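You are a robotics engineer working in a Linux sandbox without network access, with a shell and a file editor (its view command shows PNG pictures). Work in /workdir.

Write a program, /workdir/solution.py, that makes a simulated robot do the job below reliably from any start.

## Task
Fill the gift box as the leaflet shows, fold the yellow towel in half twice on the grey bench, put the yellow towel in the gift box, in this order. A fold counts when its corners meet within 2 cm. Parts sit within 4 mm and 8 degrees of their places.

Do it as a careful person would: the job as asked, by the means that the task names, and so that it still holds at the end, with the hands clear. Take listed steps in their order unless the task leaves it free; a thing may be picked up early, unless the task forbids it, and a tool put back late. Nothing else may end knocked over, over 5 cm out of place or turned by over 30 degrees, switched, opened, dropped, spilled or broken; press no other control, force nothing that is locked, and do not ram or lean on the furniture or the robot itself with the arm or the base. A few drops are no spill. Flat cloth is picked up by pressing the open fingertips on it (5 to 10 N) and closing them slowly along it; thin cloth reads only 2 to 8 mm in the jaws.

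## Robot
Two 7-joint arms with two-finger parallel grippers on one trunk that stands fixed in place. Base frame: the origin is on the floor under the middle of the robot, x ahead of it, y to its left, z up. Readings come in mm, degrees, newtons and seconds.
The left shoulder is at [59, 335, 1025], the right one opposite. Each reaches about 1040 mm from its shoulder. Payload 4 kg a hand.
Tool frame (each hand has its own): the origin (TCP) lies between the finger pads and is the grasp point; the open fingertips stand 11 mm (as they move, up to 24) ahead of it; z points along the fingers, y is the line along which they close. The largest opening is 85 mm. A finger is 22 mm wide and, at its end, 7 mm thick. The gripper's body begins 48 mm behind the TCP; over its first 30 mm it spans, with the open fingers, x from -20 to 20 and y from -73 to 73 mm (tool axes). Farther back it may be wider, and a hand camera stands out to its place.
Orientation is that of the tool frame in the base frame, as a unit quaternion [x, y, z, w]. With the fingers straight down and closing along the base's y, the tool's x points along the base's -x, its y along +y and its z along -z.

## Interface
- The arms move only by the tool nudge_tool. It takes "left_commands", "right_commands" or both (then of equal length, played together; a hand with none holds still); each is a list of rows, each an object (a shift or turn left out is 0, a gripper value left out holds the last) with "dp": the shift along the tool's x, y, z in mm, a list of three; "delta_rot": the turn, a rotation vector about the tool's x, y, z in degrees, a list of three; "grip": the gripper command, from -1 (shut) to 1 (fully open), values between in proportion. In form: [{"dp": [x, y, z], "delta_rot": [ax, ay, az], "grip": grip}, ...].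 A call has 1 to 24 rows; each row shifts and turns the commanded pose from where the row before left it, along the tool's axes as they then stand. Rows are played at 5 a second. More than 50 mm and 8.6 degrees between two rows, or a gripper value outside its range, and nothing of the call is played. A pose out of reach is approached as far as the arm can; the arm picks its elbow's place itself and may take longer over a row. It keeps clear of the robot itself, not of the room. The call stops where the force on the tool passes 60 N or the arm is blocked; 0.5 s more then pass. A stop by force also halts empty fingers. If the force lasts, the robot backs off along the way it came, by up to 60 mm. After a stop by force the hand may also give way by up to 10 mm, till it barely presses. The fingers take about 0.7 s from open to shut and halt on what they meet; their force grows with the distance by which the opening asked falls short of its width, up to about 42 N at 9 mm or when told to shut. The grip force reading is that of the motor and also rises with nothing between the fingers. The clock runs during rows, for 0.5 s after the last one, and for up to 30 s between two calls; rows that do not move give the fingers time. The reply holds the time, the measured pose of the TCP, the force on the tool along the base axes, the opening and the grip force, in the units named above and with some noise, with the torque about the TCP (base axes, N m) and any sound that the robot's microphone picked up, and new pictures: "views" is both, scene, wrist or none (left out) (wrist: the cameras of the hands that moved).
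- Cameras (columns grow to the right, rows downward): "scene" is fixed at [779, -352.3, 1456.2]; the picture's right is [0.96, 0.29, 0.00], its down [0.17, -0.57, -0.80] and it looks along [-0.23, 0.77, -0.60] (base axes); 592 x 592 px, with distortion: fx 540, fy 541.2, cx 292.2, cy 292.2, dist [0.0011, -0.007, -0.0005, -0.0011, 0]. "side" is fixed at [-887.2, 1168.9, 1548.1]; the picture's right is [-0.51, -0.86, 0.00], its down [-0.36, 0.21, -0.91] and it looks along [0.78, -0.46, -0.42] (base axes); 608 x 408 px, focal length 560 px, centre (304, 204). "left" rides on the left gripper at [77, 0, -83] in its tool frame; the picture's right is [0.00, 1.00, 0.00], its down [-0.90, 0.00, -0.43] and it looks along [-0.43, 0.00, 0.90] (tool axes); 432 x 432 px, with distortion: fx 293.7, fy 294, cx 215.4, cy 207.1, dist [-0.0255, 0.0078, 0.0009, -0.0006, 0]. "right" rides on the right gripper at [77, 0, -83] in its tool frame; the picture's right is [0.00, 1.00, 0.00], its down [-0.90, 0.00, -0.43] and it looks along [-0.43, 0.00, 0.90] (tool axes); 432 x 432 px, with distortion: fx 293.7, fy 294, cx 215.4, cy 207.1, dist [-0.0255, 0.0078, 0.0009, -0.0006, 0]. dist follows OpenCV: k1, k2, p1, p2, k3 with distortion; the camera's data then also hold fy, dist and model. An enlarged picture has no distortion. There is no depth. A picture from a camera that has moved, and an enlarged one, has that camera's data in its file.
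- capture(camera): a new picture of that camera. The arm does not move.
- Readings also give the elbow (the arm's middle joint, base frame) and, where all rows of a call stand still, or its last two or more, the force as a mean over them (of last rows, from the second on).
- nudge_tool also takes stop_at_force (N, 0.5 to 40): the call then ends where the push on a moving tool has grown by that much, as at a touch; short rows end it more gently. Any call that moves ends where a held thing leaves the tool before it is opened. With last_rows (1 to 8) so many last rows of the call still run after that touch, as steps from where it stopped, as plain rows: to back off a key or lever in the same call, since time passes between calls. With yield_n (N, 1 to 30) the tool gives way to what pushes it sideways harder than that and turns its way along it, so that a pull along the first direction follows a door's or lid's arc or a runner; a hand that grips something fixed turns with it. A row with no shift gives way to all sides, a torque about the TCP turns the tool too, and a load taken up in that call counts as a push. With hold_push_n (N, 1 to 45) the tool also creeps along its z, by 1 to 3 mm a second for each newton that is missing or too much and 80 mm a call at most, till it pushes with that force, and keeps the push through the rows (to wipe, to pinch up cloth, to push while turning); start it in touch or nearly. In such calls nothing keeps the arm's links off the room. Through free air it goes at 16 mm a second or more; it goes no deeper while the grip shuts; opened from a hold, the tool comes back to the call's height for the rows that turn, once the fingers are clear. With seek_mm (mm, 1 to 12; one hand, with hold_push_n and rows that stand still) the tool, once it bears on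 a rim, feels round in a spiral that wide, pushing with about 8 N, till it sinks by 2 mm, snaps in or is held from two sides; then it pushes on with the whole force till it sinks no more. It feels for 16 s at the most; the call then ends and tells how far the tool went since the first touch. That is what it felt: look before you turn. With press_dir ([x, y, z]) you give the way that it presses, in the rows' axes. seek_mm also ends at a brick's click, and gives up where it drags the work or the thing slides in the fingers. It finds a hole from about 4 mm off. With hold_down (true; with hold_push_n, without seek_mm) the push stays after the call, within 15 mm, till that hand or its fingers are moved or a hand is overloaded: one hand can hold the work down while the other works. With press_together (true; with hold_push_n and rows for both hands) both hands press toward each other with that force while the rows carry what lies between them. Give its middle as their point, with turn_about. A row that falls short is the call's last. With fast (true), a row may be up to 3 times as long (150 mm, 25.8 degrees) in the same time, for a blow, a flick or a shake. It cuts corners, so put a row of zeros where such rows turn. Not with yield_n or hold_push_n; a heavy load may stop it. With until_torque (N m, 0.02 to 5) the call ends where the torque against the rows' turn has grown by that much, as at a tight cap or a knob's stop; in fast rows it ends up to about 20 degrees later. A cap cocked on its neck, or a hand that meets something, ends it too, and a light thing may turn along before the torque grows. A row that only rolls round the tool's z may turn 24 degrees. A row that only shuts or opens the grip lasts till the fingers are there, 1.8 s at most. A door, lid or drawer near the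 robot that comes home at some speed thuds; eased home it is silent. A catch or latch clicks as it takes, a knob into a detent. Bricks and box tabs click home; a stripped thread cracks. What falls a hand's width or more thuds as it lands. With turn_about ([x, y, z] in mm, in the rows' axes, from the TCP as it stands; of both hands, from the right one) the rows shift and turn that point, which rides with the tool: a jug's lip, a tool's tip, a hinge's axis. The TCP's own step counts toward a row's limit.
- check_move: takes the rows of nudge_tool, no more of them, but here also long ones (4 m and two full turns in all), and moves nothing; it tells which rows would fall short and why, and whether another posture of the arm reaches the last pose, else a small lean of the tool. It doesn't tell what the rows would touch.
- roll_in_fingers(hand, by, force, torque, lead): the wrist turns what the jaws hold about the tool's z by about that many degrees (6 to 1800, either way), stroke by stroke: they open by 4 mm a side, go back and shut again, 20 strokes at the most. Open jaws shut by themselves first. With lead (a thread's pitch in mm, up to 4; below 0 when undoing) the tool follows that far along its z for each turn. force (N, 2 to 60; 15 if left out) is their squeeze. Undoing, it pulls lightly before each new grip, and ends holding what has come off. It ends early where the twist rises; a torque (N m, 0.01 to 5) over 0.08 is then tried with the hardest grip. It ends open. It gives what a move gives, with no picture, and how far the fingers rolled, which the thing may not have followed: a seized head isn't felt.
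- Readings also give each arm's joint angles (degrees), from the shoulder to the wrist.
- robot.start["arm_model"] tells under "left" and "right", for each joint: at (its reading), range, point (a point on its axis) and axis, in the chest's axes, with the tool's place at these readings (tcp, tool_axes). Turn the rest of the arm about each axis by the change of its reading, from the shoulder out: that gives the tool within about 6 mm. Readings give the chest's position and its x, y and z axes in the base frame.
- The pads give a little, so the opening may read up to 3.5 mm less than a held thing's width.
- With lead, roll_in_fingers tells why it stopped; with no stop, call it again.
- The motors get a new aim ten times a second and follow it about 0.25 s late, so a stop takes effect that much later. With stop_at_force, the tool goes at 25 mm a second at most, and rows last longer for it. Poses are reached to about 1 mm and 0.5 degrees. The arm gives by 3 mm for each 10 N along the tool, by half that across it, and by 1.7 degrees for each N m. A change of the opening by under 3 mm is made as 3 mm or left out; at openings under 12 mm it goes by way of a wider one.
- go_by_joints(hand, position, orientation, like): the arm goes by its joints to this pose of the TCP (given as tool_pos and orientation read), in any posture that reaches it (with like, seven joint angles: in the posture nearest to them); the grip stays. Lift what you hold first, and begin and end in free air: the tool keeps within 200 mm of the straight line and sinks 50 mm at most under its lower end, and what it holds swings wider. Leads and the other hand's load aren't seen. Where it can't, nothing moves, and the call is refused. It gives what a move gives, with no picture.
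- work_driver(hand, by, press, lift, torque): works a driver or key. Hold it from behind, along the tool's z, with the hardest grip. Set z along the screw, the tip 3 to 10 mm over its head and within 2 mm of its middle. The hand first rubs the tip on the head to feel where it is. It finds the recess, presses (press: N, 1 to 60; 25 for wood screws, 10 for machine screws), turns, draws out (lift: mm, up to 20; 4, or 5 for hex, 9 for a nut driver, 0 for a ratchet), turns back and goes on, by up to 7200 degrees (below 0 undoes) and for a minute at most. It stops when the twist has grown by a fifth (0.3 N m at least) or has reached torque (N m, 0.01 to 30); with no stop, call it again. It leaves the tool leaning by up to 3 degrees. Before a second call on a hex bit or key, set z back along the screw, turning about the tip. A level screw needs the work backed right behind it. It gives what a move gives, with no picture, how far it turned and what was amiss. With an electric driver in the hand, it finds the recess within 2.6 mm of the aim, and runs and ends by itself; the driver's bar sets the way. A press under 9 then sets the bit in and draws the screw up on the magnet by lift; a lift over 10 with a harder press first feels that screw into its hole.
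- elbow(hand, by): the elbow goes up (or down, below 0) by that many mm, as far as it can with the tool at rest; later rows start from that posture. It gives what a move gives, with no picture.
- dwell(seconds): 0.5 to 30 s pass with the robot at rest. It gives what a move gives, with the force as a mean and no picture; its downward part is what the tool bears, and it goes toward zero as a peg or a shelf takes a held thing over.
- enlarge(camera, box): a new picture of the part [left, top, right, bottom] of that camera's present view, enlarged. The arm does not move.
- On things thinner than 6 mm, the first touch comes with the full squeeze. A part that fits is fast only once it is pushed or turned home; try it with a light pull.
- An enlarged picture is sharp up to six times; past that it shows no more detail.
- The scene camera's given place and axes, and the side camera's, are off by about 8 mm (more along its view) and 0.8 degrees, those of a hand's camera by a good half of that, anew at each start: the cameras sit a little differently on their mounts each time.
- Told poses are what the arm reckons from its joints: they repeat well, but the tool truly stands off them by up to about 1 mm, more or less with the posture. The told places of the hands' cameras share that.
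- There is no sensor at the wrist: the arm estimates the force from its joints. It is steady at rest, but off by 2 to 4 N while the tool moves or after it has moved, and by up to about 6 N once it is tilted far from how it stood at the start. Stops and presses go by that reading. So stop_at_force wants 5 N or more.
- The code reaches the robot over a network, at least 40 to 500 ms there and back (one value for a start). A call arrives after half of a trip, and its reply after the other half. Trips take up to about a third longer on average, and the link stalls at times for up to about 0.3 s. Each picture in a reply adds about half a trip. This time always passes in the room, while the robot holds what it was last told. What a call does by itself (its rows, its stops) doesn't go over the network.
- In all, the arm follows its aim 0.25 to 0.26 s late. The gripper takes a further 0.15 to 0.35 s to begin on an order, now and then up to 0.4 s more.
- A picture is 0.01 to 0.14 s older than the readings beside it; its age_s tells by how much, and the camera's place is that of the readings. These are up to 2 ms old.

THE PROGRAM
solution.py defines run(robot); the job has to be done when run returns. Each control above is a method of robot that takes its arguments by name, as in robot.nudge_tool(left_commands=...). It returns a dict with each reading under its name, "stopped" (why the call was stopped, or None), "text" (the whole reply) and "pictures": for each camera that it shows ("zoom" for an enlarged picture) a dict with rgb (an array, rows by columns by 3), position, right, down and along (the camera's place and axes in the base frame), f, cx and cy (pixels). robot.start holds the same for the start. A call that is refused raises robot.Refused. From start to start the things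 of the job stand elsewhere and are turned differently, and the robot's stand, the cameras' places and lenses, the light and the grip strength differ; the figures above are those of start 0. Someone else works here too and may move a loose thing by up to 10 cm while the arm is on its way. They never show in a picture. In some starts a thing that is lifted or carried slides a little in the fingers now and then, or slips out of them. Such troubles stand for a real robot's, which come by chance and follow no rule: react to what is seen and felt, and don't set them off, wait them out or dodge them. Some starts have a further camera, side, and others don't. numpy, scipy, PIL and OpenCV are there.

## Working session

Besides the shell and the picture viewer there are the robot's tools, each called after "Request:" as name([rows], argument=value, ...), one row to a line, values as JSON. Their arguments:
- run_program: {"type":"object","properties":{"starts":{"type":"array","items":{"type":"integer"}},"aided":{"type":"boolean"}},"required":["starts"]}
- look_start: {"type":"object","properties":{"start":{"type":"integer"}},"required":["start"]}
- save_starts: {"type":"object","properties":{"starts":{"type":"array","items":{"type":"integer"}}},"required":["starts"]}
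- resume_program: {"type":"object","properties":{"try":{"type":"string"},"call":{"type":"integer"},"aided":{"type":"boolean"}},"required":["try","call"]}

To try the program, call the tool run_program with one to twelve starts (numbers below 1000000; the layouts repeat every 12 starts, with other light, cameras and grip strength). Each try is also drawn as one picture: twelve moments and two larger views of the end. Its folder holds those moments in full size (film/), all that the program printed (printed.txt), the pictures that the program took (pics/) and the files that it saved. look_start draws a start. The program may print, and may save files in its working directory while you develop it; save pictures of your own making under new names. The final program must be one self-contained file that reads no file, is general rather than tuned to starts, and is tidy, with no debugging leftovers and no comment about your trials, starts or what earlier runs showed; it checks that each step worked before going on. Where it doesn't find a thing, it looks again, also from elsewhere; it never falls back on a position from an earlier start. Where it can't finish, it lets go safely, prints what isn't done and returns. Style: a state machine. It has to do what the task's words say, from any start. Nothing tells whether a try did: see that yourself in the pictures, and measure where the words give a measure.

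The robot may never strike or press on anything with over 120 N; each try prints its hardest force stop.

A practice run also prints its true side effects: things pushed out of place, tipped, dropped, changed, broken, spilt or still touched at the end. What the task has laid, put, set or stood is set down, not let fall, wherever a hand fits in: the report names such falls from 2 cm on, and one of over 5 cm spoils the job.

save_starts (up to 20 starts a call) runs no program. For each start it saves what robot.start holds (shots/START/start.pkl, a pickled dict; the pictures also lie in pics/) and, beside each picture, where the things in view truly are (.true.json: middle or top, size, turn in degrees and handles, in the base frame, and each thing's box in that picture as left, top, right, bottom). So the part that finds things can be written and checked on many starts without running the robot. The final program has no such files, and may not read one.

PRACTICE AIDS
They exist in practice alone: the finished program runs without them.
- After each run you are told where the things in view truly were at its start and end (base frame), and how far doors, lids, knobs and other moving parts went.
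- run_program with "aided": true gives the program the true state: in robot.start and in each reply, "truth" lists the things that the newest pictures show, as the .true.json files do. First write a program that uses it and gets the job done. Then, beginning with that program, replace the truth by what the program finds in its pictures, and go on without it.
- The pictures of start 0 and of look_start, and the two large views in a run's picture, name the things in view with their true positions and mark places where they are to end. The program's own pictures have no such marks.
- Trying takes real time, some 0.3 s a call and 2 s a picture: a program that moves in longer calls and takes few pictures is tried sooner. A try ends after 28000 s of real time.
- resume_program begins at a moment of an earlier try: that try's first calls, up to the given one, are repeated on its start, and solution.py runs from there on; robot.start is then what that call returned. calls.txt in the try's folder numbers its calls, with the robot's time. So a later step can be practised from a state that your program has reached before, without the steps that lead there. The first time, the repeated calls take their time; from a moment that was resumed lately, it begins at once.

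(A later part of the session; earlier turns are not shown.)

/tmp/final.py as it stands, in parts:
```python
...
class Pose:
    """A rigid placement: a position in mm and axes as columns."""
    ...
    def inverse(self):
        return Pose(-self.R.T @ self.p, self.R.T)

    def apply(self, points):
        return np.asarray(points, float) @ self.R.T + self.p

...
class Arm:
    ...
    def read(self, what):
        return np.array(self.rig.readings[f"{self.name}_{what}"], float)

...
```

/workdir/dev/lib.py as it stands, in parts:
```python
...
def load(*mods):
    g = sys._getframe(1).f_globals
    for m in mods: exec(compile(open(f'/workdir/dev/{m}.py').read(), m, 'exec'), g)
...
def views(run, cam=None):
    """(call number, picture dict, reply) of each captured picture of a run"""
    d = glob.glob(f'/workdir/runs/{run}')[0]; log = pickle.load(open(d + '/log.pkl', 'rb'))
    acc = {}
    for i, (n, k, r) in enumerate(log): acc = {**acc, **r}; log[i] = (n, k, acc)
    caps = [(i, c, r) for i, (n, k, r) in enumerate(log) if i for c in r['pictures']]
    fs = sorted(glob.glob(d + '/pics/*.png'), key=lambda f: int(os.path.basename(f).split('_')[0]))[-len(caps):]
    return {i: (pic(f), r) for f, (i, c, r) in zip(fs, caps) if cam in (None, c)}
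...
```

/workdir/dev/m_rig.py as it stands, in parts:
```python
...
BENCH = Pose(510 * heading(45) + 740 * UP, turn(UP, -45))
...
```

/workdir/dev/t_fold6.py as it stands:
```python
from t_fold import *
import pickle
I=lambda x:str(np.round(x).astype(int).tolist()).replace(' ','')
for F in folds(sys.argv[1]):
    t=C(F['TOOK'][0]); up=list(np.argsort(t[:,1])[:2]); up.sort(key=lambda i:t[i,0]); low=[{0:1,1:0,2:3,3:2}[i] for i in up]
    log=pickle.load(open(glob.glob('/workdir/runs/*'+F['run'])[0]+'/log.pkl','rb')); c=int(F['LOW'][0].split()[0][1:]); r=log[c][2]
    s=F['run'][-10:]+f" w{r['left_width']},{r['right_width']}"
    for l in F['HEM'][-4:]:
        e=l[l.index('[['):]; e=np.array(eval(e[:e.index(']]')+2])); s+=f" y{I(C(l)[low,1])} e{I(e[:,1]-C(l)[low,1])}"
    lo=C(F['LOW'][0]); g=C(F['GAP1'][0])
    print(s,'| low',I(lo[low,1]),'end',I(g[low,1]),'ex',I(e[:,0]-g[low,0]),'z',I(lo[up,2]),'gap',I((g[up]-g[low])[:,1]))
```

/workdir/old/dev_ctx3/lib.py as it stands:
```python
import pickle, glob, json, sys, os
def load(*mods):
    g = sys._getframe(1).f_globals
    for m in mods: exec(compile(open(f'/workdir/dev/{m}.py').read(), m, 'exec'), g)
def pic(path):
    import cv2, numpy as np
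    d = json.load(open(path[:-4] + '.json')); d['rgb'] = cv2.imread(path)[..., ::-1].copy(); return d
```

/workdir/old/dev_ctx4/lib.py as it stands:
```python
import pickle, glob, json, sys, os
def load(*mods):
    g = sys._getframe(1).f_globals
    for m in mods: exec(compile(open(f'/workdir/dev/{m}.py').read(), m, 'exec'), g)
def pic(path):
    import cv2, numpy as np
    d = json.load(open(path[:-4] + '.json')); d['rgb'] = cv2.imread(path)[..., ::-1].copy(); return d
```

Request:
run_program(starts=[120,121,122,123,124,125,126,127,128,129,130,131], aided=true)

```text
start 120: the program ran to its end; ended at 772 s after 456 calls; force stops 0; side effects: none; picture: runs/051_start120/film.png
truly, at the start (base frame, mm): gift box middle [738.0, 257.0, 758.0], turned 33.0 degrees; orange souvenir cup middle [350.0, 728.0, 780.0], turned -128.0 degrees; green sticker roll middle [271.0, 662.0, 772.0], turned -164.0 degrees; purple pin box middle [140.0, 599.0, 755.0], turned -57.0 degrees; pink bead box middle [412.0, 661.0, 770.0], turned -128.0 degrees; red face paint stick middle [474.0, 711.0, 749.0], turned 45.0 degrees; blue face paint stick middle [225.0, 592.0, 784.0], turned 169.0 degrees; black face paint stick middle [307.0, 552.0, 775.0], turned -155.0 degrees; teal face paint stick middle [289.0, 747.0, 784.0], turned -62.0 degrees; yellow towel middle [533.0, 498.0, 769.0], its own corners [[469.0, 410.0, 744.0], [542.0, 488.0, 742.0], [575.0, 604.0, 756.0], [504.0, 439.0, 800.0]], 16% lying open; grey bench top [912.0, 361.0, 740.0], turned -45.0 degrees; gift box top [779.0, 284.0, 744.0], turned 33.0 degrees; keepsake board middle [308.0, 689.0, 751.0], turned -45.0 degrees
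truly, at the end (base frame, mm): gift box middle [739.0, 257.0, 758.0], turned 33.0 degrees; orange souvenir cup middle [695.0, 110.0, 785.0], turned 161.0 degrees; green sticker roll middle [659.0, 166.0, 777.0], turned 168.0 degrees; purple pin box middle [620.0, 223.0, 779.0], turned -146.0 degrees; pink bead box middle [585.0, 278.0, 784.0], turned -147.0 degrees; red face paint stick middle [741.0, 139.0, 789.0], turned -35.0 degrees; blue face paint stick middle [705.0, 195.0, 789.0], turned 101.0 degrees; black face paint stick middle [669.0, 251.0, 789.0], turned 152.0 degrees; teal face paint stick middle [632.0, 309.0, 789.0], turned -112.0 degrees; yellow towel middle [787.0, 297.0, 756.0], its own corners [[780.0, 408.0, 768.0], [788.0, 415.0, 756.0], [783.0, 415.0, 748.0], [759.0, 420.0, 748.0]], 28% lying open; grey bench top [912.0, 361.0, 740.0], turned -45.0 degrees; gift box top [780.0, 284.0, 744.0], turned 33.0 degrees
Setback in put_in: the sticker roll slipped from the fingers.
Done: the parts are in their places, and the towel lies folded twice in the box.

start 121: the program ran to its end; ended at 694 s after 456 calls; force stops 0; side effects: none; picture: runs/051_start121/film.png
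truly, at the start (base frame, mm): gift box middle [783.0, 183.0, 758.0], turned -46.0 degrees; orange souvenir cup middle [462.0, 789.0, 760.0], turned -38.0 degrees; green sticker roll middle [330.0, 659.0, 772.0], turned 119.0 degrees; purple pin box middle [298.0, 603.0, 774.0], turned 140.0 degrees; pink bead box middle [378.0, 694.0, 779.0], turned -62.0 degrees; red face paint stick middle [367.0, 776.0, 775.0], turned -134.0 degrees; blue face paint stick middle [188.0, 590.0, 775.0], turned 135.0 degrees; black face paint stick middle [373.0, 600.0, 784.0], turned -135.0 degrees; teal face paint stick middle [290.0, 468.0, 775.0], turned -145.0 degrees; yellow towel middle [572.0, 416.0, 771.0], its own corners [[503.0, 330.0, 743.0], [582.0, 407.0, 743.0], [622.0, 511.0, 753.0], [535.0, 372.0, 808.0]], 17% lying open; grey bench top [948.0, 325.0, 740.0], turned -45.0 degrees; gift box top [817.0, 148.0, 744.0], turned -46.0 degrees; keepsake board middle [343.0, 633.0, 751.0], turned -45.0 degrees
truly, at the end (base frame, mm): gift box middle [782.0, 183.0, 758.0], turned -46.0 degrees; orange souvenir cup middle [629.0, 197.0, 785.0], turned -4.0 degrees; green sticker roll middle [678.0, 244.0, 777.0], turned 21.0 degrees; purple pin box middle [728.0, 292.0, 779.0], turned 134.0 degrees; pink bead box middle [775.0, 338.0, 784.0], turned -46.0 degrees; red face paint stick middle [667.0, 157.0, 789.0], turned 154.0 degrees; blue face paint stick middle [715.0, 204.0, 789.0], turned 52.0 degrees; black face paint stick middle [764.0, 251.0, 789.0], turned -69.0 degrees; teal face paint stick middle [812.0, 298.0, 789.0], turned -64.0 degrees; yellow towel middle [821.0, 136.0, 756.0], its own corners [[703.0, 118.0, 766.0], [696.0, 129.0, 752.0], [707.0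, 114.0, 750.0], [707.0, 99.0, 747.0]], 27% lying open; grey bench top [948.0, 325.0, 740.0], turned -45.0 degrees; gift box top [816.0, 147.0, 744.0], turned -46.0 degrees
Setback in take: the souvenir cup slipped from the fingers.
Done: the parts are in their places, and the towel lies folded twice in the box.

start 122: the program ran to its end; ended at 880 s after 442 calls; force stops 0; side effects: none; picture: runs/051_start122/film.png
truly, at the start (base frame, mm): gift box middle [726.0, 254.0, 758.0], turned 129.0 degrees; orange souvenir cup middle [340.0, 811.0, 780.0], turned -152.0 degrees; green sticker roll middle [185.0, 694.0, 772.0], turned 125.0 degrees; purple pin box middle [248.0, 555.0, 769.0], turned 113.0 degrees; pink bead box middle [271.0, 752.0, 779.0], turned -45.0 degrees; red face paint stick middle [354.0, 644.0, 749.0], turned 43.0 degrees; blue face paint stick middle [132.0, 625.0, 775.0], turned -73.0 degrees; black face paint stick middle [427.0, 757.0, 775.0], turned -8.0 degrees; teal face paint stick middle [285.0, 607.0, 775.0], turned 165.0 degrees; yellow towel middle [484.0, 528.0, 771.0], its own corners [[417.0, 439.0, 744.0], [492.0, 521.0, 742.0], [531.0, 625.0, 753.0], [457.0, 489.0, 812.0]], 17% lying open; grey bench top [877.0, 396.0, 740.0], turned -45.0 degrees; gift box top [695.0, 292.0, 744.0], turned 129.0 degrees; keepsake board middle [272.0, 704.0, 751.0], turned -45.0 degrees
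truly, at the end (base frame, mm): gift box middle [726.0, 254.0, 758.0], turned 129.0 degrees; orange souvenir cup middle [878.0, 226.0, 785.0], turned 41.0 degrees; green sticker roll middle [825.0, 184.0, 777.0], turned -85.0 degrees; purple pin box middle [771.0, 141.0, 779.0], turned 130.0 degrees; pink bead box middle [721.0, 99.0, 784.0], turned -51.0 degrees; red face paint stick middle [843.0, 269.0, 789.0], turned 37.0 degrees; blue face paint stick middle [791.0, 228.0, 789.0], turned -27.0 degrees; black face paint stick middle [739.0, 185.0, 789.0], turned -166.0 degrees; teal face paint stick middle [688.0, 143.0, 789.0], turned 99.0 degrees; yellow towel middle [694.0, 293.0, 756.0], its own corners [[573.0, 279.0, 765.0], [569.0, 286.0, 750.0], [584.0, 275.0, 750.0], [580.0, 254.0, 748.0]], 28% lying open; grey bench top [877.0, 396.0, 740.0], turned -45.0 degrees; gift box top [695.0, 292.0, 744.0], turned 129.0 degrees
truly, parts that move: teal mailer left inner wall turns from 90 (shut) to 0 (open) degrees: 0 at the start, 0 to 0 on the way, 0 at the end
Setback in take: the sticker roll slipped from the fingers.
Setback in take: the souvenir cup is not where it was.
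Done: the parts are in their places, and the towel lies folded twice in the box.

start 123: the program ran to its end; ended at 1135 s after 631 calls; force stops 0; side effects: rally towel is still touched; picture: runs/051_start123/film.png
truly, at the start (base frame, mm): gift box middle [767.0, 231.0, 758.0], turned 21.0 degrees; orange souvenir cup middle [382.0, 762.0, 780.0], turned 92.0 degrees; green sticker roll middle [293.0, 640.0, 772.0], turned 46.0 degrees; purple pin box middle [236.0, 613.0, 774.0], turned -42.0 degrees; pink bead box middle [419.0, 670.0, 779.0], turned -33.0 degrees; red face paint stick middle [259.0, 506.0, 775.0], turned -33.0 degrees; blue face paint stick middle [201.0, 679.0, 775.0], turned 160.0 degrees; black face paint stick middle [353.0, 682.0, 784.0], turned 58.0 degrees; teal face paint stick middle [209.0, 550.0, 775.0], turned -56.0 degrees; yellow towel middle [539.0, 490.0, 762.0], its own corners [[467.0, 407.0, 743.0], [553.0, 472.0, 743.0], [599.0, 587.0, 743.0], [392.0, 437.0, 743.0]], 29% lying open; grey bench top [912.0, 361.0, 740.0], turned -45.0 degrees; gift box top [813.0, 248.0, 744.0], turned 21.0 degrees; keepsake board middle [330.0, 666.0, 751.0], turned -42.0 degrees; leaflet middle [786.0, 657.0, 873.0], turned -46.0 degrees
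truly, at the end (base frame, mm): gift box middle [767.0, 231.0, 758.0], turned 21.0 degrees; orange souvenir cup middle [693.0, 96.0, 785.0], turned 14.0 degrees; green sticker roll middle [670.0, 159.0, 777.0], turned 4.0 degrees; purple pin box middle [644.0, 224.0, 779.0], turned -160.0 degrees; pink bead box middle [622.0, 284.0, 784.0], turned -160.0 degrees; red face paint stick middle [745.0, 115.0, 789.0], turned 147.0 degrees; blue face paint stick middle [722.0, 179.0, 789.0], turned 82.0 degrees; black face paint stick middle [696.0, 240.0, 789.0], turned -6.0 degrees; teal face paint stick middle [674.0, 303.0, 789.0], turned -104.0 degrees; yellow towel middle [438.0, 402.0, 1006.0], its own corners [[386.0, 514.0, 804.0], [344.0, 473.0, 1189.0], [490.0, 300.0, 1179.0], [581.0, 365.0, 830.0]], 13% lying open; grey bench top [912.0, 361.0, 740.0], turned -45.0 degrees; gift box top [813.0, 248.0, 744.0], turned 21.0 degrees
Setback in take_ends: no end of the towel lies free.
Setback in take_ends: the towel is not in view.
Setback in take_ends: the towel is not in view.
time up

start 124: the program ran to its end; ended at 837 s after 549 calls; force stops 0; side effects: none; picture: runs/051_start124/film.png
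truly, at the start (base frame, mm): gift box middle [690.0, 309.0, 758.0], turned 63.0 degrees; orange souvenir cup middle [318.0, 799.0, 780.0], turned -45.0 degrees; green sticker roll middle [223.0, 704.0, 772.0], turned -45.0 degrees; purple pin box middle [136.0, 590.0, 760.0], turned 75.0 degrees; pink bead box middle [247.0, 764.0, 779.0], turned -54.0 degrees; red face paint stick middle [335.0, 738.0, 784.0], turned 172.0 degrees; blue face paint stick middle [193.0, 564.0, 775.0], turned -151.0 degrees; black face paint stick middle [321.0, 867.0, 775.0], turned 73.0 degrees; teal face paint stick middle [276.0, 564.0, 749.0], turned -138.0 degrees; yellow towel middle [493.0, 473.0, 771.0], its own corners [[428.0, 383.0, 743.0], [502.0, 464.0, 743.0], [536.0, 571.0, 750.0], [463.0, 427.0, 811.0]], 17% lying open; grey bench top [877.0, 396.0, 740.0], turned -45.0 degrees; gift box top [712.0, 352.0, 744.0], turned 63.0 degrees; keepsake board middle [272.0, 704.0, 751.0], turned -45.0 degrees
truly, at the end (base frame, mm): gift box middle [690.0, 308.0, 758.0], turned 63.0 degrees; orange souvenir cup middle [727.0, 159.0, 785.0], turned -113.0 degrees; green sticker roll middle [666.0, 190.0, 777.0], turned -61.0 degrees; purple pin box middle [605.0, 220.0, 779.0], turned 63.0 degrees; pink bead box middle [546.0, 250.0, 784.0], turned -116.0 degrees; red face paint stick middle [752.0, 208.0, 789.0], turned 5.0 degrees; blue face paint stick middle [692.0, 238.0, 789.0], turned 142.0 degrees; black face paint stick middle [632.0, 268.0, 789.0], turned 3.0 degrees; teal face paint stick middle [571.0, 299.0, 789.0], turned -134.0 degrees; yellow towel middle [714.0, 361.0, 757.0], its own corners [[657.0, 465.0, 757.0], [648.0, 460.0, 770.0], [638.0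, 457.0, 747.0], [658.0, 461.0, 748.0]], 27% lying open; grey bench top [877.0, 396.0, 740.0], turned -45.0 degrees; gift box top [712.0, 352.0, 744.0], turned 63.0 degrees
Setback in take: the fingers did not close on the pin box as they should.
Done: the parts are in their places, and the towel lies folded twice in the box.

start 125: the program ran to its end; ended at 1175 s after 568 calls; force stops 0; side effects: rally towel is still touched; picture: runs/051_start125/film.png
truly, at the start (base frame, mm): gift box middle [774.0, 241.0, 758.0], turned 144.0 degrees; orange souvenir cup middle [335.0, 862.0, 760.0], turned 52.0 degrees; green sticker roll middle [252.0, 726.0, 772.0], turned -12.0 degrees; purple pin box middle [291.0, 532.0, 765.0], turned 38.0 degrees; pink bead box middle [393.0, 779.0, 779.0], turned 42.0 degrees; red face paint stick middle [262.0, 569.0, 784.0], turned 147.0 degrees; blue face paint stick middle [204.0, 655.0, 784.0], turned -140.0 degrees; black face paint stick middle [310.0, 677.0, 784.0], turned -172.0 degrees; teal face paint stick middle [282.0, 649.0, 784.0], turned 12.0 degrees; yellow towel middle [596.0, 437.0, 770.0], its own corners [[531.0, 349.0, 744.0], [603.0, 428.0, 742.0], [640.0, 538.0, 753.0], [564.0, 382.0, 802.0]], 17% lying open; grey bench top [912.0, 361.0, 740.0], turned -45.0 degrees; gift box top [735.0, 270.0, 744.0], turned 144.0 degrees; keepsake board middle [320.0, 703.0, 751.0], turned -49.0 degrees
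truly, at the end (base frame, mm): gift box middle [774.0, 241.0, 758.0], turned 144.0 degrees; orange souvenir cup middle [927.0, 252.0, 785.0], turned 28.0 degrees; green sticker roll middle [888.0, 197.0, 777.0], turned 33.0 degrees; purple pin box middle [846.0, 142.0, 779.0], turned 144.0 degrees; pink bead box middle [808.0, 89.0, 784.0], turned -37.0 degrees; red face paint stick middle [884.0, 285.0, 789.0], turned 4.0 degrees; blue face paint stick middle [844.0, 231.0, 789.0], turned 12.0 degrees; black face paint stick middle [805.0, 176.0, 789.0], turned 132.0 degrees; teal face paint stick middle [765.0, 123.0, 789.0], turned -178.0 degrees; yellow towel middle [439.0, 391.0, 994.0], its own corners [[355.0, 460.0, 1180.0], [337.0, 499.0, 801.0], [569.0, 375.0, 802.0], [511.0, 275.0, 1188.0]], 12% lying open; grey bench top [912.0, 361.0, 740.0], turned -45.0 degrees; gift box top [735.0, 270.0, 744.0], turned 144.0 degrees
Setback in take_ends: the fingers did not get hold of the towel.
time up

start 126: the program ran to its end; ended at 665 s after 450 calls; force stops 0; side effects: none; picture: runs/051_start126/film.png
truly, at the start (base frame, mm): gift box middle [789.0, 216.0, 758.0], turned -25.0 degrees; orange souvenir cup middle [339.0, 776.0, 780.0], turned -46.0 degrees; green sticker roll middle [250.0, 517.0, 769.0], turned -98.0 degrees; purple pin box middle [160.0, 648.0, 769.0], turned 123.0 degrees; pink bead box middle [252.0, 732.0, 770.0], turned -144.0 degrees; red face paint stick middle [354.0, 596.0, 775.0], turned -43.0 degrees; blue face paint stick middle [387.0, 803.0, 775.0], turned 23.0 degrees; black face paint stick middle [206.0, 610.0, 784.0], turned 1.0 degrees; teal face paint stick middle [270.0, 652.0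, 784.0], turned 172.0 degrees; yellow towel middle [574.0, 469.0, 771.0], its own corners [[502.0, 385.0, 743.0], [583.0, 461.0, 742.0], [628.0, 563.0, 753.0], [544.0, 427.0, 815.0]], 17% lying open; grey bench top [912.0, 361.0, 740.0], turned -45.0 degrees; gift box top [833.0, 195.0, 744.0], turned -25.0 degrees; keepsake board middle [308.0, 668.0, 751.0], turned -45.0 degrees
truly, at the end (base frame, mm): gift box middle [788.0, 216.0, 758.0], turned -25.0 degrees; orange souvenir cup middle [639.0, 175.0, 785.0], turned -115.0 degrees; green sticker roll middle [669.0, 237.0, 777.0], turned -33.0 degrees; purple pin box middle [698.0, 298.0, 779.0], turned -25.0 degrees; pink bead box middle [725.0, 358.0, 784.0], turned 155.0 degrees; red face paint stick middle [690.0, 151.0, 789.0], turned -109.0 degrees; blue face paint stick middle [718.0, 213.0, 789.0], turned -41.0 degrees; black face paint stick middle [747.0, 273.0, 789.0], turned -66.0 degrees; teal face paint stick middle [775.0, 334.0, 789.0], turned -5.0 degrees; yellow towel middle [839.0, 186.0, 757.0], its own corners [[733.0, 127.0, 765.0], [724.0, 137.0, 754.0], [741.0, 129.0, 751.0], [745.0, 118.0, 747.0]], 28% lying open; grey bench top [912.0, 361.0, 740.0], turned -45.0 degrees; gift box top [833.0, 195.0, 744.0], turned -25.0 degrees
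Setback in put_in: the bead box slipped from the fingers.
Setback in take_ends: the fingers did not get hold of the towel.
Setback in put_towel_in: the arm finds no way to carry the towel.
Setback in put_towel_in: the arm finds no way to carry the towel.
Done: the parts are in their places, and the towel lies folded twice in the box.

start 127: the program ran to its end; ended at 1117 s after 622 calls; force stops 0; side effects: rally towel is still touched; picture: runs/051_start127/film.png
truly, at the start (base frame, mm): gift box middle [801.0, 200.0, 758.0], turned 21.0 degrees; orange souvenir cup middle [403.0, 741.0, 780.0], turned 19.0 degrees; green sticker roll middle [260.0, 683.0, 772.0], turned 124.0 degrees; purple pin box middle [241.0, 570.0, 774.0], turned 32.0 degrees; pink bead box middle [266.0, 771.0, 762.0], turned -60.0 degrees; red face paint stick middle [342.0, 694.0, 784.0], turned 150.0 degrees; blue face paint stick middle [366.0, 618.0, 784.0], turned 99.0 degrees; black face paint stick middle [458.0, 719.0, 784.0], turned 56.0 degrees; teal face paint stick middle [319.0, 797.0, 775.0], turned 48.0 degrees; yellow towel middle [573.0, 432.0, 770.0], its own corners [[514.0, 338.0, 743.0], [583.0, 424.0, 742.0], [613.0, 537.0, 754.0], [545.0, 387.0, 810.0]], 17% lying open; grey bench top [912.0, 361.0, 740.0], turned -45.0 degrees; gift box top [846.0, 217.0, 744.0], turned 21.0 degrees; keepsake board middle [326.0, 662.0, 751.0], turned -41.0 degrees
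truly, at the end (base frame, mm): gift box middle [801.0, 200.0, 758.0], turned 21.0 degrees; orange souvenir cup middle [728.0, 65.0, 785.0], turned -149.0 degrees; green sticker roll middle [704.0, 128.0, 777.0], turned 103.0 degrees; purple pin box middle [679.0, 192.0, 779.0], turned 21.0 degrees; pink bead box middle [655.0, 253.0, 784.0], turned 21.0 degrees; red face paint stick middle [780.0, 84.0, 789.0], turned 73.0 degrees; blue face paint stick middle [755.0, 147.0, 789.0], turned -74.0 degrees; black face paint stick middle [731.0, 209.0, 789.0], turned 6.0 degrees; teal face paint stick middle [707.0, 271.0, 789.0], turned -27.0 degrees; yellow towel middle [440.0, 378.0, 770.0], its own corners [[361.0, 287.0, 599.0], [444.0, 355.0, 771.0], [515.0, 479.0, 926.0], [327.0, 324.0, 711.0]], 28% lying open; grey bench top [912.0, 361.0, 740.0], turned -45.0 degrees; gift box top [846.0, 217.0, 744.0], turned 21.0 degrees; keepsake board middle [326.0, 662.0, 751.0], turned -41.0 degrees; leaflet middle [811.0, 645.0, 873.0], turned -44.0 degrees
Setback in put_in: the sticker roll slipped from the fingers.
time up

start 128: the program ran to its end; ended at 730 s after 443 calls; force stops 0; side effects: none; picture: runs/051_start128/film.png
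truly, at the start (base frame, mm): gift box middle [751.0, 259.0, 758.0], turned -46.0 degrees; orange souvenir cup middle [234.0, 788.0, 780.0], turned 53.0 degrees; green sticker roll middle [223.0, 612.0, 767.0], turned -132.0 degrees; purple pin box middle [62.0, 738.0, 755.0], turned 28.0 degrees; pink bead box middle [412.0, 775.0, 750.0], turned -128.0 degrees; red face paint stick middle [292.0, 803.0, 784.0], turned -46.0 degrees; blue face paint stick middle [151.0, 659.0, 784.0], turned -165.0 degrees; black face paint stick middle [273.0, 844.0, 784.0], turned 166.0 degrees; teal face paint stick middle [165.0, 761.0, 784.0], turned 3.0 degrees; yellow towel middle [505.0, 584.0, 770.0], its own corners [[443.0, 493.0, 743.0], [511.0, 575.0, 742.0], [542.0, 687.0, 759.0], [481.0, 528.0, 803.0]], 17% lying open; grey bench top [841.0, 431.0, 740.0], turned -45.0 degrees; gift box top [785.0, 223.0, 744.0], turned -46.0 degrees; keepsake board middle [232.0, 744.0, 751.0], turned -45.0 degrees
truly, at the end (base frame, mm): gift box middle [751.0, 259.0, 758.0], turned -46.0 degrees; orange souvenir cup middle [597.0, 274.0, 785.0], turned -25.0 degrees; green sticker roll middle [647.0, 320.0, 777.0], turned -120.0 degrees; purple pin box middle [696.0, 368.0, 779.0], turned -46.0 degrees; pink bead box middle [744.0, 414.0, 784.0], turned 134.0 degrees; red face paint stick middle [635.0, 234.0, 789.0], turned -120.0 degrees; blue face paint stick middle [684.0, 281.0, 789.0], turned 123.0 degrees; black face paint stick middle [732.0, 327.0, 789.0], turned 99.0 degrees; teal face paint stick middle [781.0, 374.0, 789.0], turned 168.0 degrees; yellow towel middle [789.0, 223.0, 758.0], its own corners [[661.0, 208.0, 750.0], [673.0, 201.0, 773.0], [680.0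, 190.0, 747.0], [677.0, 197.0, 751.0]], 27% lying open; grey bench top [841.0, 431.0, 740.0], turned -45.0 degrees; gift box top [785.0, 223.0, 744.0], turned -46.0 degrees
truly, parts that move: teal mailer left front ear turns from 90 (shut) to 0 (open) degrees: -0 at the start, -0 to -0 on the way, -0 at the end; teal mailer front wall turns from 90 (shut) to 0 (open) degrees: 0 at the start, 0 to 0 on the way, 0 at the end; teal mailer right front ear turns from 90 (shut) to 0 (open) degrees: -0 at the start, -0 to -0 on the way, -0 at the end
Setback in take_ends: a move was cut short (stopped in row 5 (left hand): the held thing left the tool; the commanded pose is now the measured one).
Done: the parts are in their places, and the towel lies folded twice in the box.

start 129: the program ran to its end; ended at 831 s after 449 calls; force stops 0; side effects: none; picture: runs/051_start129/film.png
truly, at the start (base frame, mm): gift box middle [772.0, 237.0, 758.0], turned 106.0 degrees; orange souvenir cup middle [342.0, 820.0, 760.0], turned 36.0 degrees; green sticker roll middle [325.0, 662.0, 772.0], turned -30.0 degrees; purple pin box middle [260.0, 511.0, 760.0], turned 68.0 degrees; pink bead box middle [186.0, 641.0, 750.0], turned 77.0 degrees; red face paint stick middle [322.0, 498.0, 775.0], turned -33.0 degrees; blue face paint stick middle [445.0, 617.0, 775.0], turned -22.0 degrees; black face paint stick middle [476.0, 648.0, 775.0], turned 98.0 degrees; teal face paint stick middle [441.0, 729.0, 784.0], turned 140.0 degrees; yellow towel middle [574.0, 446.0, 762.0], its own corners [[506.0, 364.0, 743.0], [589.0, 430.0, 743.0], [626.0, 549.0, 743.0], [438.0, 376.0, 743.0]], 28% lying open; grey bench top [948.0, 325.0, 740.0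], turned -45.0 degrees; gift box top [758.0, 284.0, 744.0], turned 106.0 degrees; keepsake board middle [359.0, 660.0, 751.0], turned -45.0 degrees
truly, at the end (base frame, mm): gift box middle [772.0, 237.0, 758.0], turned 106.0 degrees; orange souvenir cup middle [900.0, 151.0, 785.0], turned 177.0 degrees; green sticker roll middle [835.0, 133.0, 777.0], turned -10.0 degrees; purple pin box middle [768.0, 113.0, 779.0], turned -74.0 degrees; pink bead box middle [705.0, 96.0, 784.0], turned -74.0 degrees; red face paint stick middle [885.0, 203.0, 789.0], turned -166.0 degrees; blue face paint stick middle [820.0, 186.0, 789.0], turned -76.0 degrees; black face paint stick middle [757.0, 168.0, 789.0], turned 160.0 degrees; teal face paint stick middle [691.0, 149.0, 789.0], turned 66.0 degrees; yellow towel middle [755.0, 285.0, 758.0], its own corners [[640.0, 327.0, 756.0], [640.0, 322.0, 770.0], [642.0, 314.0, 747.0], [649.0, 328.0, 750.0]], 26% lying open; grey bench top [948.0, 325.0, 740.0], turned -45.0 degrees; gift box top [759.0, 284.0, 744.0], turned 106.0 degrees
Setback in take: the bead box is not where it was.
Done: the parts are in their places, and the towel lies folded twice in the box.

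start 130: the program ran to its end; ended at 645 s after 438 calls; force stops 0; side effects: none; picture: runs/051_start130/film.png
truly, at the start (base frame, mm): gift box middle [808.0, 240.0, 758.0], turned 45.0 degrees; orange souvenir cup middle [256.0, 867.0, 760.0], turned 40.0 degrees; green sticker roll middle [230.0, 715.0, 772.0], turned -43.0 degrees; purple pin box middle [277.0, 582.0, 769.0], turned -12.0 degrees; pink bead box middle [276.0, 765.0, 779.0], turned -43.0 degrees; red face paint stick middle [233.0, 647.0, 784.0], turned 26.0 degrees; blue face paint stick middle [314.0, 684.0, 784.0], turned 42.0 degrees; black face paint stick middle [279.0, 480.0, 775.0], turned 17.0 degrees; teal face paint stick middle [139.0, 621.0, 775.0], turned 68.0 degrees; yellow towel middle [487.0, 526.0, 766.0], its own corners [[408.0, 451.0, 743.0], [499.0, 510.0, 743.0], [544.0, 625.0, 743.0], [431.0, 536.0, 803.0]], 23% lying open; grey bench top [877.0, 396.0, 740.0], turned -45.0 degrees; gift box top [843.0, 275.0, 744.0], turned 45.0 degrees; keepsake board middle [279.0, 717.0, 751.0], turned -43.0 degrees
truly, at the end (base frame, mm): gift box middle [809.0, 240.0, 758.0], turned 46.0 degrees; orange souvenir cup middle [799.0, 86.0, 785.0], turned -125.0 degrees; green sticker roll middle [750.0, 133.0, 777.0], turned 110.0 degrees; purple pin box middle [700.0, 182.0, 779.0], turned -135.0 degrees; pink bead box middle [654.0, 228.0, 784.0], turned -134.0 degrees; red face paint stick middle [837.0, 125.0, 789.0], turned 51.0 degrees; blue face paint stick middle [789.0, 172.0, 789.0], turned -161.0 degrees; black face paint stick middle [741.0, 219.0, 789.0], turned 72.0 degrees; teal face paint stick middle [694.0, 267.0, 789.0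], turned -9.0 degrees; yellow towel middle [848.0, 287.0, 757.0], its own corners [[819.0, 406.0, 756.0], [818.0, 399.0, 769.0], [814.0, 400.0, 747.0], [831.0, 402.0, 750.0]], 27% lying open; grey bench top [877.0, 396.0, 740.0], turned -45.0 degrees; gift box top [843.0, 275.0, 744.0], turned 46.0 degrees
Done: the parts are in their places, and the towel lies folded twice in the box.

start 131: the program ran to its end; ended at 699 s after 408 calls; force stops 0; side effects: none; picture: runs/051_start131/film.png
truly, at the start (base frame, mm): gift box middle [779.0, 220.0, 758.0], turned -64.0 degrees; orange souvenir cup middle [392.0, 849.0, 760.0], turned -36.0 degrees; green sticker roll middle [289.0, 659.0, 772.0], turned 95.0 degrees; purple pin box middle [184.0, 628.0, 774.0], turned 23.0 degrees; pink bead box middle [306.0, 739.0, 779.0], turned 66.0 degrees; red face paint stick middle [282.0, 524.0, 775.0], turned 168.0 degrees; blue face paint stick middle [227.0, 738.0, 749.0], turned -135.0 degrees; black face paint stick middle [339.0, 587.0, 775.0], turned 5.0 degrees; teal face paint stick middle [198.0, 572.0, 775.0], turned -67.0 degrees; yellow towel middle [626.0, 504.0, 764.0], its own corners [[586.0, 402.0, 743.0], [643.0, 500.0, 743.0], [635.0, 616.0, 743.0], [537.0, 401.0, 743.0]], 26% lying open; grey bench top [912.0, 361.0, 740.0], turned -45.0 degrees; gift box top [801.0, 176.0, 744.0], turned -64.0 degrees; keepsake board middle [308.0, 668.0, 751.0], turned -45.0 degrees
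truly, at the end (base frame, mm): gift box middle [779.0, 219.0, 758.0], turned -64.0 degrees; orange souvenir cup middle [639.0, 282.0, 785.0], turned 162.0 degrees; green sticker roll middle [700.0, 310.0, 777.0], turned -12.0 degrees; purple pin box middle [763.0, 341.0, 779.0], turned 116.0 degrees; pink bead box middle [822.0, 369.0, 784.0], turned -64.0 degrees; red face paint stick middle [663.0, 233.0, 789.0], turned 126.0 degrees; blue face paint stick middle [723.0, 262.0, 789.0], turned -168.0 degrees; black face paint stick middle [784.0, 291.0, 789.0], turned -166.0 degrees; teal face paint stick middle [845.0, 319.0, 789.0], turned 1.0 degrees; yellow towel middle [798.0, 169.0, 758.0], its own corners [[682.0, 198.0, 757.0], [680.0, 190.0, 770.0], [684.0, 183.0, 747.0], [684.0, 196.0, 750.0]], 26% lying open; grey bench top [912.0, 361.0, 740.0], turned -45.0 degrees; gift box top [801.0, 175.0, 744.0], turned -64.0 degrees
truly, parts that move: teal mailer left inner wall turns from 90 (shut) to 0 (open) degrees: 0 at the start, 0 to 0 on the way, 0 at the end; teal mailer left outer wall turns from 90 (shut) to 0 (open) degrees: -0 at the start, -0 to -0 on the way, -0 at the end; teal mailer right front ear turns from 90 (shut) to 0 (open) degrees: -0 at the start, -0 to -0 on the way, -0 at the end; teal mailer front wall turns from 90 (shut) to 0 (open) degrees: 0 at the start, 0 to 0 on the way, 0 at the end; teal mailer left front ear turns from 90 (shut) to 0 (open) degrees: -0 at the start, -0 to -0 on the way, -0 at the end
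Done: the parts are in their places, and the towel lies folded twice in the box.
```

```bash
cd /workdir/dev; ./lg 051 'GAP1\|GAP2\|GAP3\|real' 400 | awk '/==/ {printf "\n%s ", substr($2,15); next} {if ($3=="real") printf " real %d", $4; else printf " %s:%s", $3, $5}'; echo; for s in 120 121 122 123 124 125 126 127 128 129 130 131; do echo -n "$s IN:$(grep -c '] IN (' /workdir/runs/051_start$s/log.txt) "; done; echo; python3 t_fold6.py '051_*' 2>&1 | cut -c1-220
```

```text
120  GAP1:16 GAP2:14 GAP3:29 real 1813
121  GAP1:13 GAP2:27 GAP3:32 real 1678
122  GAP1:11 GAP2:27 GAP3:34 real 1825
123  real 3301
124  GAP1:18 GAP2:15 GAP3:21 real 1859
125  real 3318
126  GAP1:9 GAP2:27 GAP3:28 real 1625
127  real 3301
128  GAP1:13 GAP2:26 GAP3:26 real 1742
129  GAP1:15 GAP2:13 GAP3:16 real 1903
130  GAP1:18 GAP2:13 GAP3:17 real 1608
131  GAP1:13 GAP2:14 GAP3:15 real 1692
120 IN:11 121 IN:14 122 IN:8 123 IN:8 124 IN:8 125 IN:8 126 IN:8 127 IN:8 128 IN:10 129 IN:10 130 IN:16 131 IN:8 
1_start120 w4.3,4.1 y[46,49] e[-6,-1] y[46,49] e[-4,0] y[46,49] e[-3,-2] y[46,49] e[-5,-2] | low [37,49] end [35,49] ex [-1,2] z [25,23] gap [1,-5]
1_start121 w4.0,4.0 y[56,55] e[-5,-5] y[56,55] e[-2,-4] y[56,55] e[-2,-1] y[56,55] e[-2,-1] | low [54,55] end [52,55] ex [0,1] z [23,25] gap [5,0]
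1_start122 w4.1,4.1 y[49,51] e[-7,-4] y[49,51] e[-5,-1] y[49,51] e[-4,1] y[49,51] e[-4,0] | low [41,51] end [39,51] ex [-2,2] z [23,23] gap [7,0]
1_start124 w4.0,3.6 y[44,44] e[0,-2] y[44,44] e[-1,-2] y[44,44] e[-1,-1] y[42,44] e[-2,0] | low [29,44] end [24,44] ex [-3,-1] z [24,17] gap [8,6]
1_start126 w3.9,3.6 y[59,56] e[-8,-8] y[59,56] e[-5,-6] y[59,56] e[-4,1] y[59,56] e[-4,1] | low [54,56] end [53,56] ex [-2,3] z [25,22] gap [4,0]
1_start128 w4.0,3.7 y[44,54] e[-4,-5] y[44,54] e[-3,-3] y[44,54] e[-2,-2] y[44,54] e[-2,-1] | low [37,54] end [36,54] ex [0,0] z [25,25] gap [1,-5]
1_start129 w3.9,3.9 y[51,55] e[-2,-1] y[50,56] e[0,0] y[50,56] e[-1,-1] y[48,56] e[0,-1] | low [39,56] end [38,56] ex [0,2] z [23,22] gap [6,-2]
1_start130 w4.0,4.0 y[53,59] e[-2,-3] y[52,59] e[-1,-3] y[52,59] e[0,-1] y[52,59] e[-1,-1] | low [47,58] end [47,58] ex [0,2] z [26,22] gap [5,-7]
1_start131 w4.4,4.0 y[43,51] e[-4,0] y[43,52] e[-3,0] y[43,52] e[-2,-1] y[42,52] e[-1,0] | low [34,51] end [32,52] ex [-2,0] z [25,20] gap [2,-1]
```

```bash
cd /workdir/dev; cat > t_f2.py <<'E'
import pickle,re,glob,sys,numpy as np
for d in sorted(glob.glob('/workdir/runs/'+sys.argv[1])):
    L=open(d+'/log.txt').read().split('\n')
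    def rel(l):
        C=np.array(eval(l[l.index('[[',l.index('worst') if 'worst' in l else 0):].split(']]')[0]+']]')); return C
    for i,l in enumerate(L):
        if 'GAP2 worst' in l:
            e=[x for x in L[:i] if 'EDGES' in x][-1]; e=np.array(eval(e[e.rindex('[['):])); C=rel(l); arcs=[x.split()[3:5] for x in L[:i] if '] ARC' in x][-4:]
            lf=list(np.argsort(e[:,0])[:2]); rt=list(np.argsort(e[:,0])[2:]); o=np.argsort(C[:,2]); LL,UL=[j for j in o if j in lf]; UR,LR=[j for j in o if j in rt]
            def show(C,R=np.eye(2)): return 'LL%s UR%s LR%s'%tuple(str(((C[j]-C[UL])[:2]@R).round().astype(int).tolist()).replace(' ','') for j in (LL,UR,LR))
            s=f"{d[-3:]} L{arcs[-1][0]} R{'/'.join(a[1] for a in arcs)} {show(C)} {l.split()[4]}"
            for m in L[i+1:]:
                if 'GAP1' in m: break
                if '] STACK' in m: s+=f" | edge w{m.split()[3]} {show(rel(m))}"
                if 'GAP3' in m: s+=f" | box {show(np.array(eval(m[m.rindex('[['):])))} {m.split()[4]}"
            print(s)
E
python3 t_f2.py '051_*'; python3 t_f2.py '049_*' 2>&1 | tail -3
```

```text
120 L7.7 R5.3/4.3/4.3/4.3 LL[10,-1] UR[-3,-3] LR[6,2] 14 | edge w9.1 LL[15,0] UR[-6,0] LR[3,7] | box LL[17,-18] UR[-4,2] LR[6,4] 29
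121 L7.6 R5.0/5.0/5.0/5.0 LL[8,-4] UR[-19,-4] LR[-3,-4] 27 | edge w9.2 LL[11,-3] UR[-16,-6] LR[0,5] | box LL[11,-11] UR[-18,2] LR[-5,-1] 32
122 L8.0 R6.5/6.5/6.5/6.5 LL[9,-3] UR[-17,-8] LR[-7,-8] 27 | edge w9.5 LL[10,-1] UR[-19,-7] LR[-10,-1] | box LL[14,-17] UR[-18,-5] LR[-10,-6] 34
124 L7.2 R6.8/6.8/6.8/6.8 LL[9,-8] UR[-6,-6] LR[0,-8] 15 | edge w9.2 LL[9,-7] UR[-8,0] LR[2,0] | box LL[12,-16] UR[-3,-3] LR[5,-9] 21
126 L7.2 R6.0/6.0/6.0/6.0 LL[8,-4] UR[-19,-5] LR[-6,-6] 27 | edge w8.7 LL[10,-3] UR[-17,-7] LR[-3,1] | box LL[8,-8] UR[-19,0] LR[-6,-5] 28
128 L6.5 R6.5/6.5/6.5/6.5 LL[7,-1] UR[-18,-9] LR[-5,-2] 26 | edge w8.7 LL[10,0] UR[-18,-7] LR[2,8] | box LL[7,-2] UR[-19,-4] LR[-6,0] 26
129 L7.3 R6.7/6.7/6.7/6.7 LL[12,-5] UR[1,-12] LR[5,-10] 13 | edge w9.2 LL[12,-4] UR[0,-10] LR[4,-2] | box LL[12,-10] UR[-1,-9] LR[3,-10] 16
130 L5.9 R6.3/6.3/6.3/6.3 LL[11,-6] UR[2,-13] LR[4,-6] 13 | edge w9.2 LL[12,-5] UR[0,-9] LR[7,3] | box LL[13,-11] UR[5,-12] LR[11,-7] 17
131 L6.8 R5.9/5.9/5.9/5.9 LL[10,-3] UR[-4,-5] LR[1,-5] 14 | edge w9.2 LL[13,-2] UR[-6,-1] LR[2,8] | box LL[12,-5] UR[-3,-1] LR[3,-6] 15
    s=f"{d[-3:]} L{arcs[-1][0]} R{'/'.join(a[1] for a in arcs)} {show(C)} {l.split()[4]}"
                   ~~~~^^^^
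IndexError: list index out of range
```

```bash
cd /workdir/dev; cat > t_f3.py <<'E'
import pickle,re,glob,sys,numpy as np
from lib import *
load('m_geo','m_kin','m_rig'); base=BENCH.inverse()
I=lambda x:str(np.round(x).astype(int).tolist()).replace(' ','')
for d in sorted(glob.glob('/workdir/runs/'+sys.argv[1])):
    L=open(d+'/log.txt').read().split('\n'); log=pickle.load(open(d+'/log.pkl','rb'))
    CC=lambda l:np.array(eval(l[l.rindex('[['):]))
    for i,l in enumerate(L):
        if 'GAP2 worst' in l:
            j=max(k for k in range(i) if 'EDGES' in L[k]); e=CC(L[j]); C=CC(l)
            lf=list(np.argsort(e[:,0])[:2]); rt=list(np.argsort(e[:,0])[2:]); o=np.argsort(C[:,2]); LL,UL=[k for k in o if k in lf]; UR,LR=[k for k in o if k in rt]
            low=[x for x in L[j:i] if ' LOW ' in x][0]; k=int(low[1:].split()[0]); took=[x for x in L[j:i] if ' TOOK ' in x][0]; kt=int(took[1:].split()[0])
            g=np.array(eval(low[low.index('] [',low.index('LOW'))+2:].split('] ')[0]+']')); lo=CC(low); t=CC(took)
            r=log[kt][2]; P=base*Pose(r['right_tool_pos'],Rotation.from_quat(r['right_orientation']).as_matrix()); 
            print(d[-12:-9],d[-3:],f"w{log[k][2]['right_width']}",'x0',e[UL,0],'took UR',I(t[UR]-P.apply([0,0,24])),'LR',I(t[LR]-P.apply([0,0,24])),'| low g',I(g-[*e[UL,:2],0]),'UL',I(lo[UL]-e[UL])[:-1].split(',')[0][1:],'UR',I(lo[UR]-g),'LR',I(lo[LR]-g),'| end UL',(C[UL]-e[UL])[0],'UR',(C[UR]-lo[UR])[0],'LR',(C[LR]-lo[LR])[0],'=',(C[UR]-C[UL])[0])
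E
python3 t_f3.py '049_*'; python3 t_f3.py '051_*'
```

```text
049 108 w4.3 x0 -136 took UR [5,-19,6] LR [6,-19,0] | low g [40,6,29] UL -1 UR [5,-9,10] LR [5,-9,3] | end UL 0 UR -28 LR -18 = 17
049 109 w6.4 x0 -40 took UR [4,-22,22] LR [5,-19,0] | low g [37,13,29] UL -5 UR [7,-12,23] LR [4,-9,2] | end UL -5 UR -57 LR -41 = -8
049 110 w5.9 x0 -161 took UR [4,-18,23] LR [2,-12,-3] | low g [37,5,27] UL -16 UR [8,-10,26] LR [2,-1,0] | end UL -17 UR -63 LR -39 = -1
049 111 w6.9 x0 -148 took UR [2,-22,13] LR [7,-21,-4] | low g [39,9,27] UL -5 UR [4,-11,16] LR [4,-10,-2] | end UL -6 UR -47 LR -36 = 2
049 112 w6.4 x0 -204 took UR [4,-23,20] LR [4,-19,-1] | low g [37,6,28] UL -12 UR [12,-10,23] LR [4,-8,1] | end UL -26 UR -75 LR -52 = 0
049 113 w6.6 x0 -116 took UR [2,-25,19] LR [4,-20,-1] | low g [36,10,28] UL -11 UR [5,-13,22] LR [3,-10,1] | end UL -18 UR -58 LR -43 = 1
049 115 w6.7 x0 -91 took UR [0,-24,15] LR [9,-22,-3] | low g [37,7,27] UL -4 UR [3,-11,17] LR [8,-10,-4] | end UL -14 UR -55 LR -47 = -1
049 116 w4.8 x0 -147 took UR [4,-25,19] LR [2,-9,-4] | low g [32,12,26] UL -13 UR [8,-18,20] LR [2,1,-1] | end UL -16 UR -54 LR -33 = 2
049 117 w6.8 x0 -137 took UR [1,-22,12] LR [4,-20,-5] | low g [36,8,29] UL -2 UR [4,-10,15] LR [3,-9,-3] | end UL -4 UR -55 LR -39 = -11
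049 118 w4.1 x0 -69 took UR [0,-21,11] LR [5,-20,2] | low g [37,6,29] UL -2 UR [4,-12,12] LR [4,-10,3] | end UL -2 UR -36 LR -17 = 7
049 119 w6.0 x0 -120 took UR [1,-24,12] LR [8,-21,-6] | low g [40,9,32] UL -5 UR [4,-15,12] LR [6,-9,-6] | end UL -11 UR -56 LR -43 = -1
051 120 w4.3 x0 -154 took UR [3,-14,15] LR [3,-13,-4] | low g [28,8,36] UL -14 UR [6,-7,18] LR [2,-2,-1] | end UL -16 UR -53 LR -40 = -3
051 121 w5.0 x0 -64 took UR [4,-20,17] LR [4,-18,-5] | low g [33,6,37] UL -4 UR [6,-12,18] LR [2,-8,-3] | end UL -3 UR -61 LR -41 = -19
051 122 w6.5 x0 -151 took UR [2,-20,17] LR [5,-20,-5] | low g [33,5,37] UL -1 UR [8,-12,19] LR [5,-9,-3] | end UL -1 UR -59 LR -46 = -17
051 124 w6.8 x0 -209 took UR [1,-16,11] LR [7,-21,-3] | low g [39,4,35] UL 0 UR [6,-9,13] LR [6,-10,-2] | end UL -2 UR -53 LR -47 = -6
051 126 w6.0 x0 -113 took UR [2,-20,19] LR [3,-19,-4] | low g [36,6,37] UL -1 UR [6,-12,22] LR [3,-9,-2] | end UL -1 UR -62 LR -46 = -19
051 128 w6.5 x0 -139 took UR [2,-23,15] LR [2,-17,-3] | low g [35,11,36] UL 0 UR [5,-12,17] LR [2,-6,-1] | end UL 0 UR -58 LR -42 = -18
051 129 w6.7 x0 -144 took UR [0,-23,10] LR [4,-20,-3] | low g [40,8,37] UL 0 UR [4,-15,12] LR [4,-10,-2] | end UL 0 UR -43 LR -39 = 1
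051 130 w6.3 x0 -78 took UR [-2,-25,10] LR [3,-18,-2] | low g [39,6,36] UL -2 UR [1,-16,12] LR [2,-8,0] | end UL -2 UR -40 LR -39 = 2
051 131 w5.9 x0 -121 took UR [2,-25,11] LR [9,-20,-6] | low g [38,11,36] UL 0 UR [4,-15,12] LR [7,-10,-6] | end UL 0 UR -46 LR -44 = -4
```

```bash
cd /workdir/dev; for s in 123 125 127; do echo == $s; grep 'STATE\|TAUT\|PINCH\|TROUBLE' /workdir/runs/051_start$s/log.txt | sed -n '/find_lane/,$p' | awk '{ if ($3=="STATE") {if ($4=="take_ends"||$4=="take_corners") printf "\n%s %s", $1, $4} else if ($3=="TAUT") printf " T%d", $5; else if ($3=="PINCH") {s=$0; sub(/.* c[0-9]\[/,"[",s); c=$0; match(c,/ c[0-9]\[/); printf " %s(%s w%s %s)", substr($4,1,1), substr(c,RSTART+1,2), $6, gensub(/\].*/,"]",1,gensub(/ /,"","g",s))} else printf " !%s", substr($0,index($0,$5),30)}' | grep -v 'take_corners$'; done
```

```text
== 123

[274 take_ends l(c3 w4.4 [-5,-17,7]) !no end of the towel lies free
[297 take_ends l(c0 w6.0 [-29,16,0]) r(c2 w4.4 [2,-5,11]) T454
[328 take_ends l(c1 w3.9 [8,-9,14]) r(c3 w3.9 [6,-13,6]) T456
[361 take_ends l(c3 w6.0 [9,-2,4]) r(c1 w3.9 [3,-10,4]) T454 l(c2 w3.7 [5,-2,2]) T225 T225 T225
[408 take_ends l(c1 w8.7 [90,-34,15]) !the towel is not in view
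[430 take_ends l(c3 w5.3 [-20,10,-1]) r(c2 w5.3 [3,-15,10]) T454
[463 take_ends l(c2 w4.4 [9,-4,7]) r(c0 w4.8 [2,-16,11]) T455 l(c1 w3.7 [8,-9,4]) T377
[510 take_ends l(c0 w8.1 [-1,-76,17]) r(c2 w4.8 [4,-12,18]) T439
[541 take_ends l(c3 w3.9 [-2,-13,14]) r(c1 w3.9 [4,-10,16]) T454
[574 take_ends l(c2 w8.5 [116,-96,-4]) !the towel is not in view
[596 take_ends l(c0 w4.8 [-3,-16,16]) r(c2 w3.9 [3,-10,2]) T455 l(c1 w4.8 [0,-1,8]) T227 T227
== 125

[281 take_ends l(c2 w0.0 [-48,30,6]) !the fingers did not get hold o
[289 take_ends l(c2 w3.1 [-4,1,-5]) r(c0 w4.5 [2,-17,17]) T455 l(c3 w4.5 [3,0,2]) T233
[332 take_ends l(c1 w3.5 [8,-7,13]) r(c3 w3.8 [3,-9,5]) T457
[365 take_ends l(c2 w3.8 [-4,-13,17]) r(c0 w3.8 [3,-8,1]) T454
[396 take_ends l(c1 w10.1 [3,-24,31]) r(c3 w4.5 [1,-16,10]) T298
[428 take_ends l(c2 w3.8 [-4,-13,17]) r(c0 w7.7 [12,-17,10]) T456 l(c3 w4.9 [3,-1,1]) T222 T222 T223
[473 take_ends l(c1 w3.8 [8,-7,16]) r(c3 w3.8 [1,-12,3]) T457
[506 take_ends l(c0 w3.8 [7,-12,7]) r(c2 w4.5 [6,-13,19]) T456
[537 take_ends l(c2 w5.2 [50,34,39]) r(c3 w3.5 [8,-10,13]) T450 l(c0 w3.5 [6,-6,1])
== 127

[307 take_ends l(c2 w2.9 [-49,17,2]) r(c0 w6.5 [0,-7,6]) T456 l(c3 w3.6 [6,-5,2]) T219 T220 T220
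[353 take_ends l(c1 w3.6 [9,-8,15]) r(c3 w4.0 [1,-9,6]) T456
[386 take_corners l(c2 w4.0 [-3,-13,18]) r(c0 w4.8 [7,-14,2]) T451 l(c3 w4.8 [4,-1,1]) T226 T230
[420 take_ends l(c2 w4.3 [-9,-8,16]) r(c0 w7.6 [4,-18,0]) T454
[451 take_ends l(c1 w4.0 [-7,-8,13]) r(c3 w4.3 [1,-8,4]) T454
[484 take_corners l(c2 w4.0 [-3,-12,18]) r(c0 w4.3 [3,-16,15]) T452
[506 take_ends l(c1 w6.5 [-127,-59,-6]) r(c0 w4.8 [8,-23,13]) T259
[538 take_ends l(c1 w7.6 [4,25,-1]) r(c3 w4.3 [1,-7,1]) T451 l(c0 w4.0 [8,-2,1]) T196 T196 T196
[584 take_ends l(c1 w4.0 [-9,-8,14]) r(c3 w4.0 [7,-15,14]) T455
[615 take_ends l(c2 w4.0 [-8,-11,18])
```

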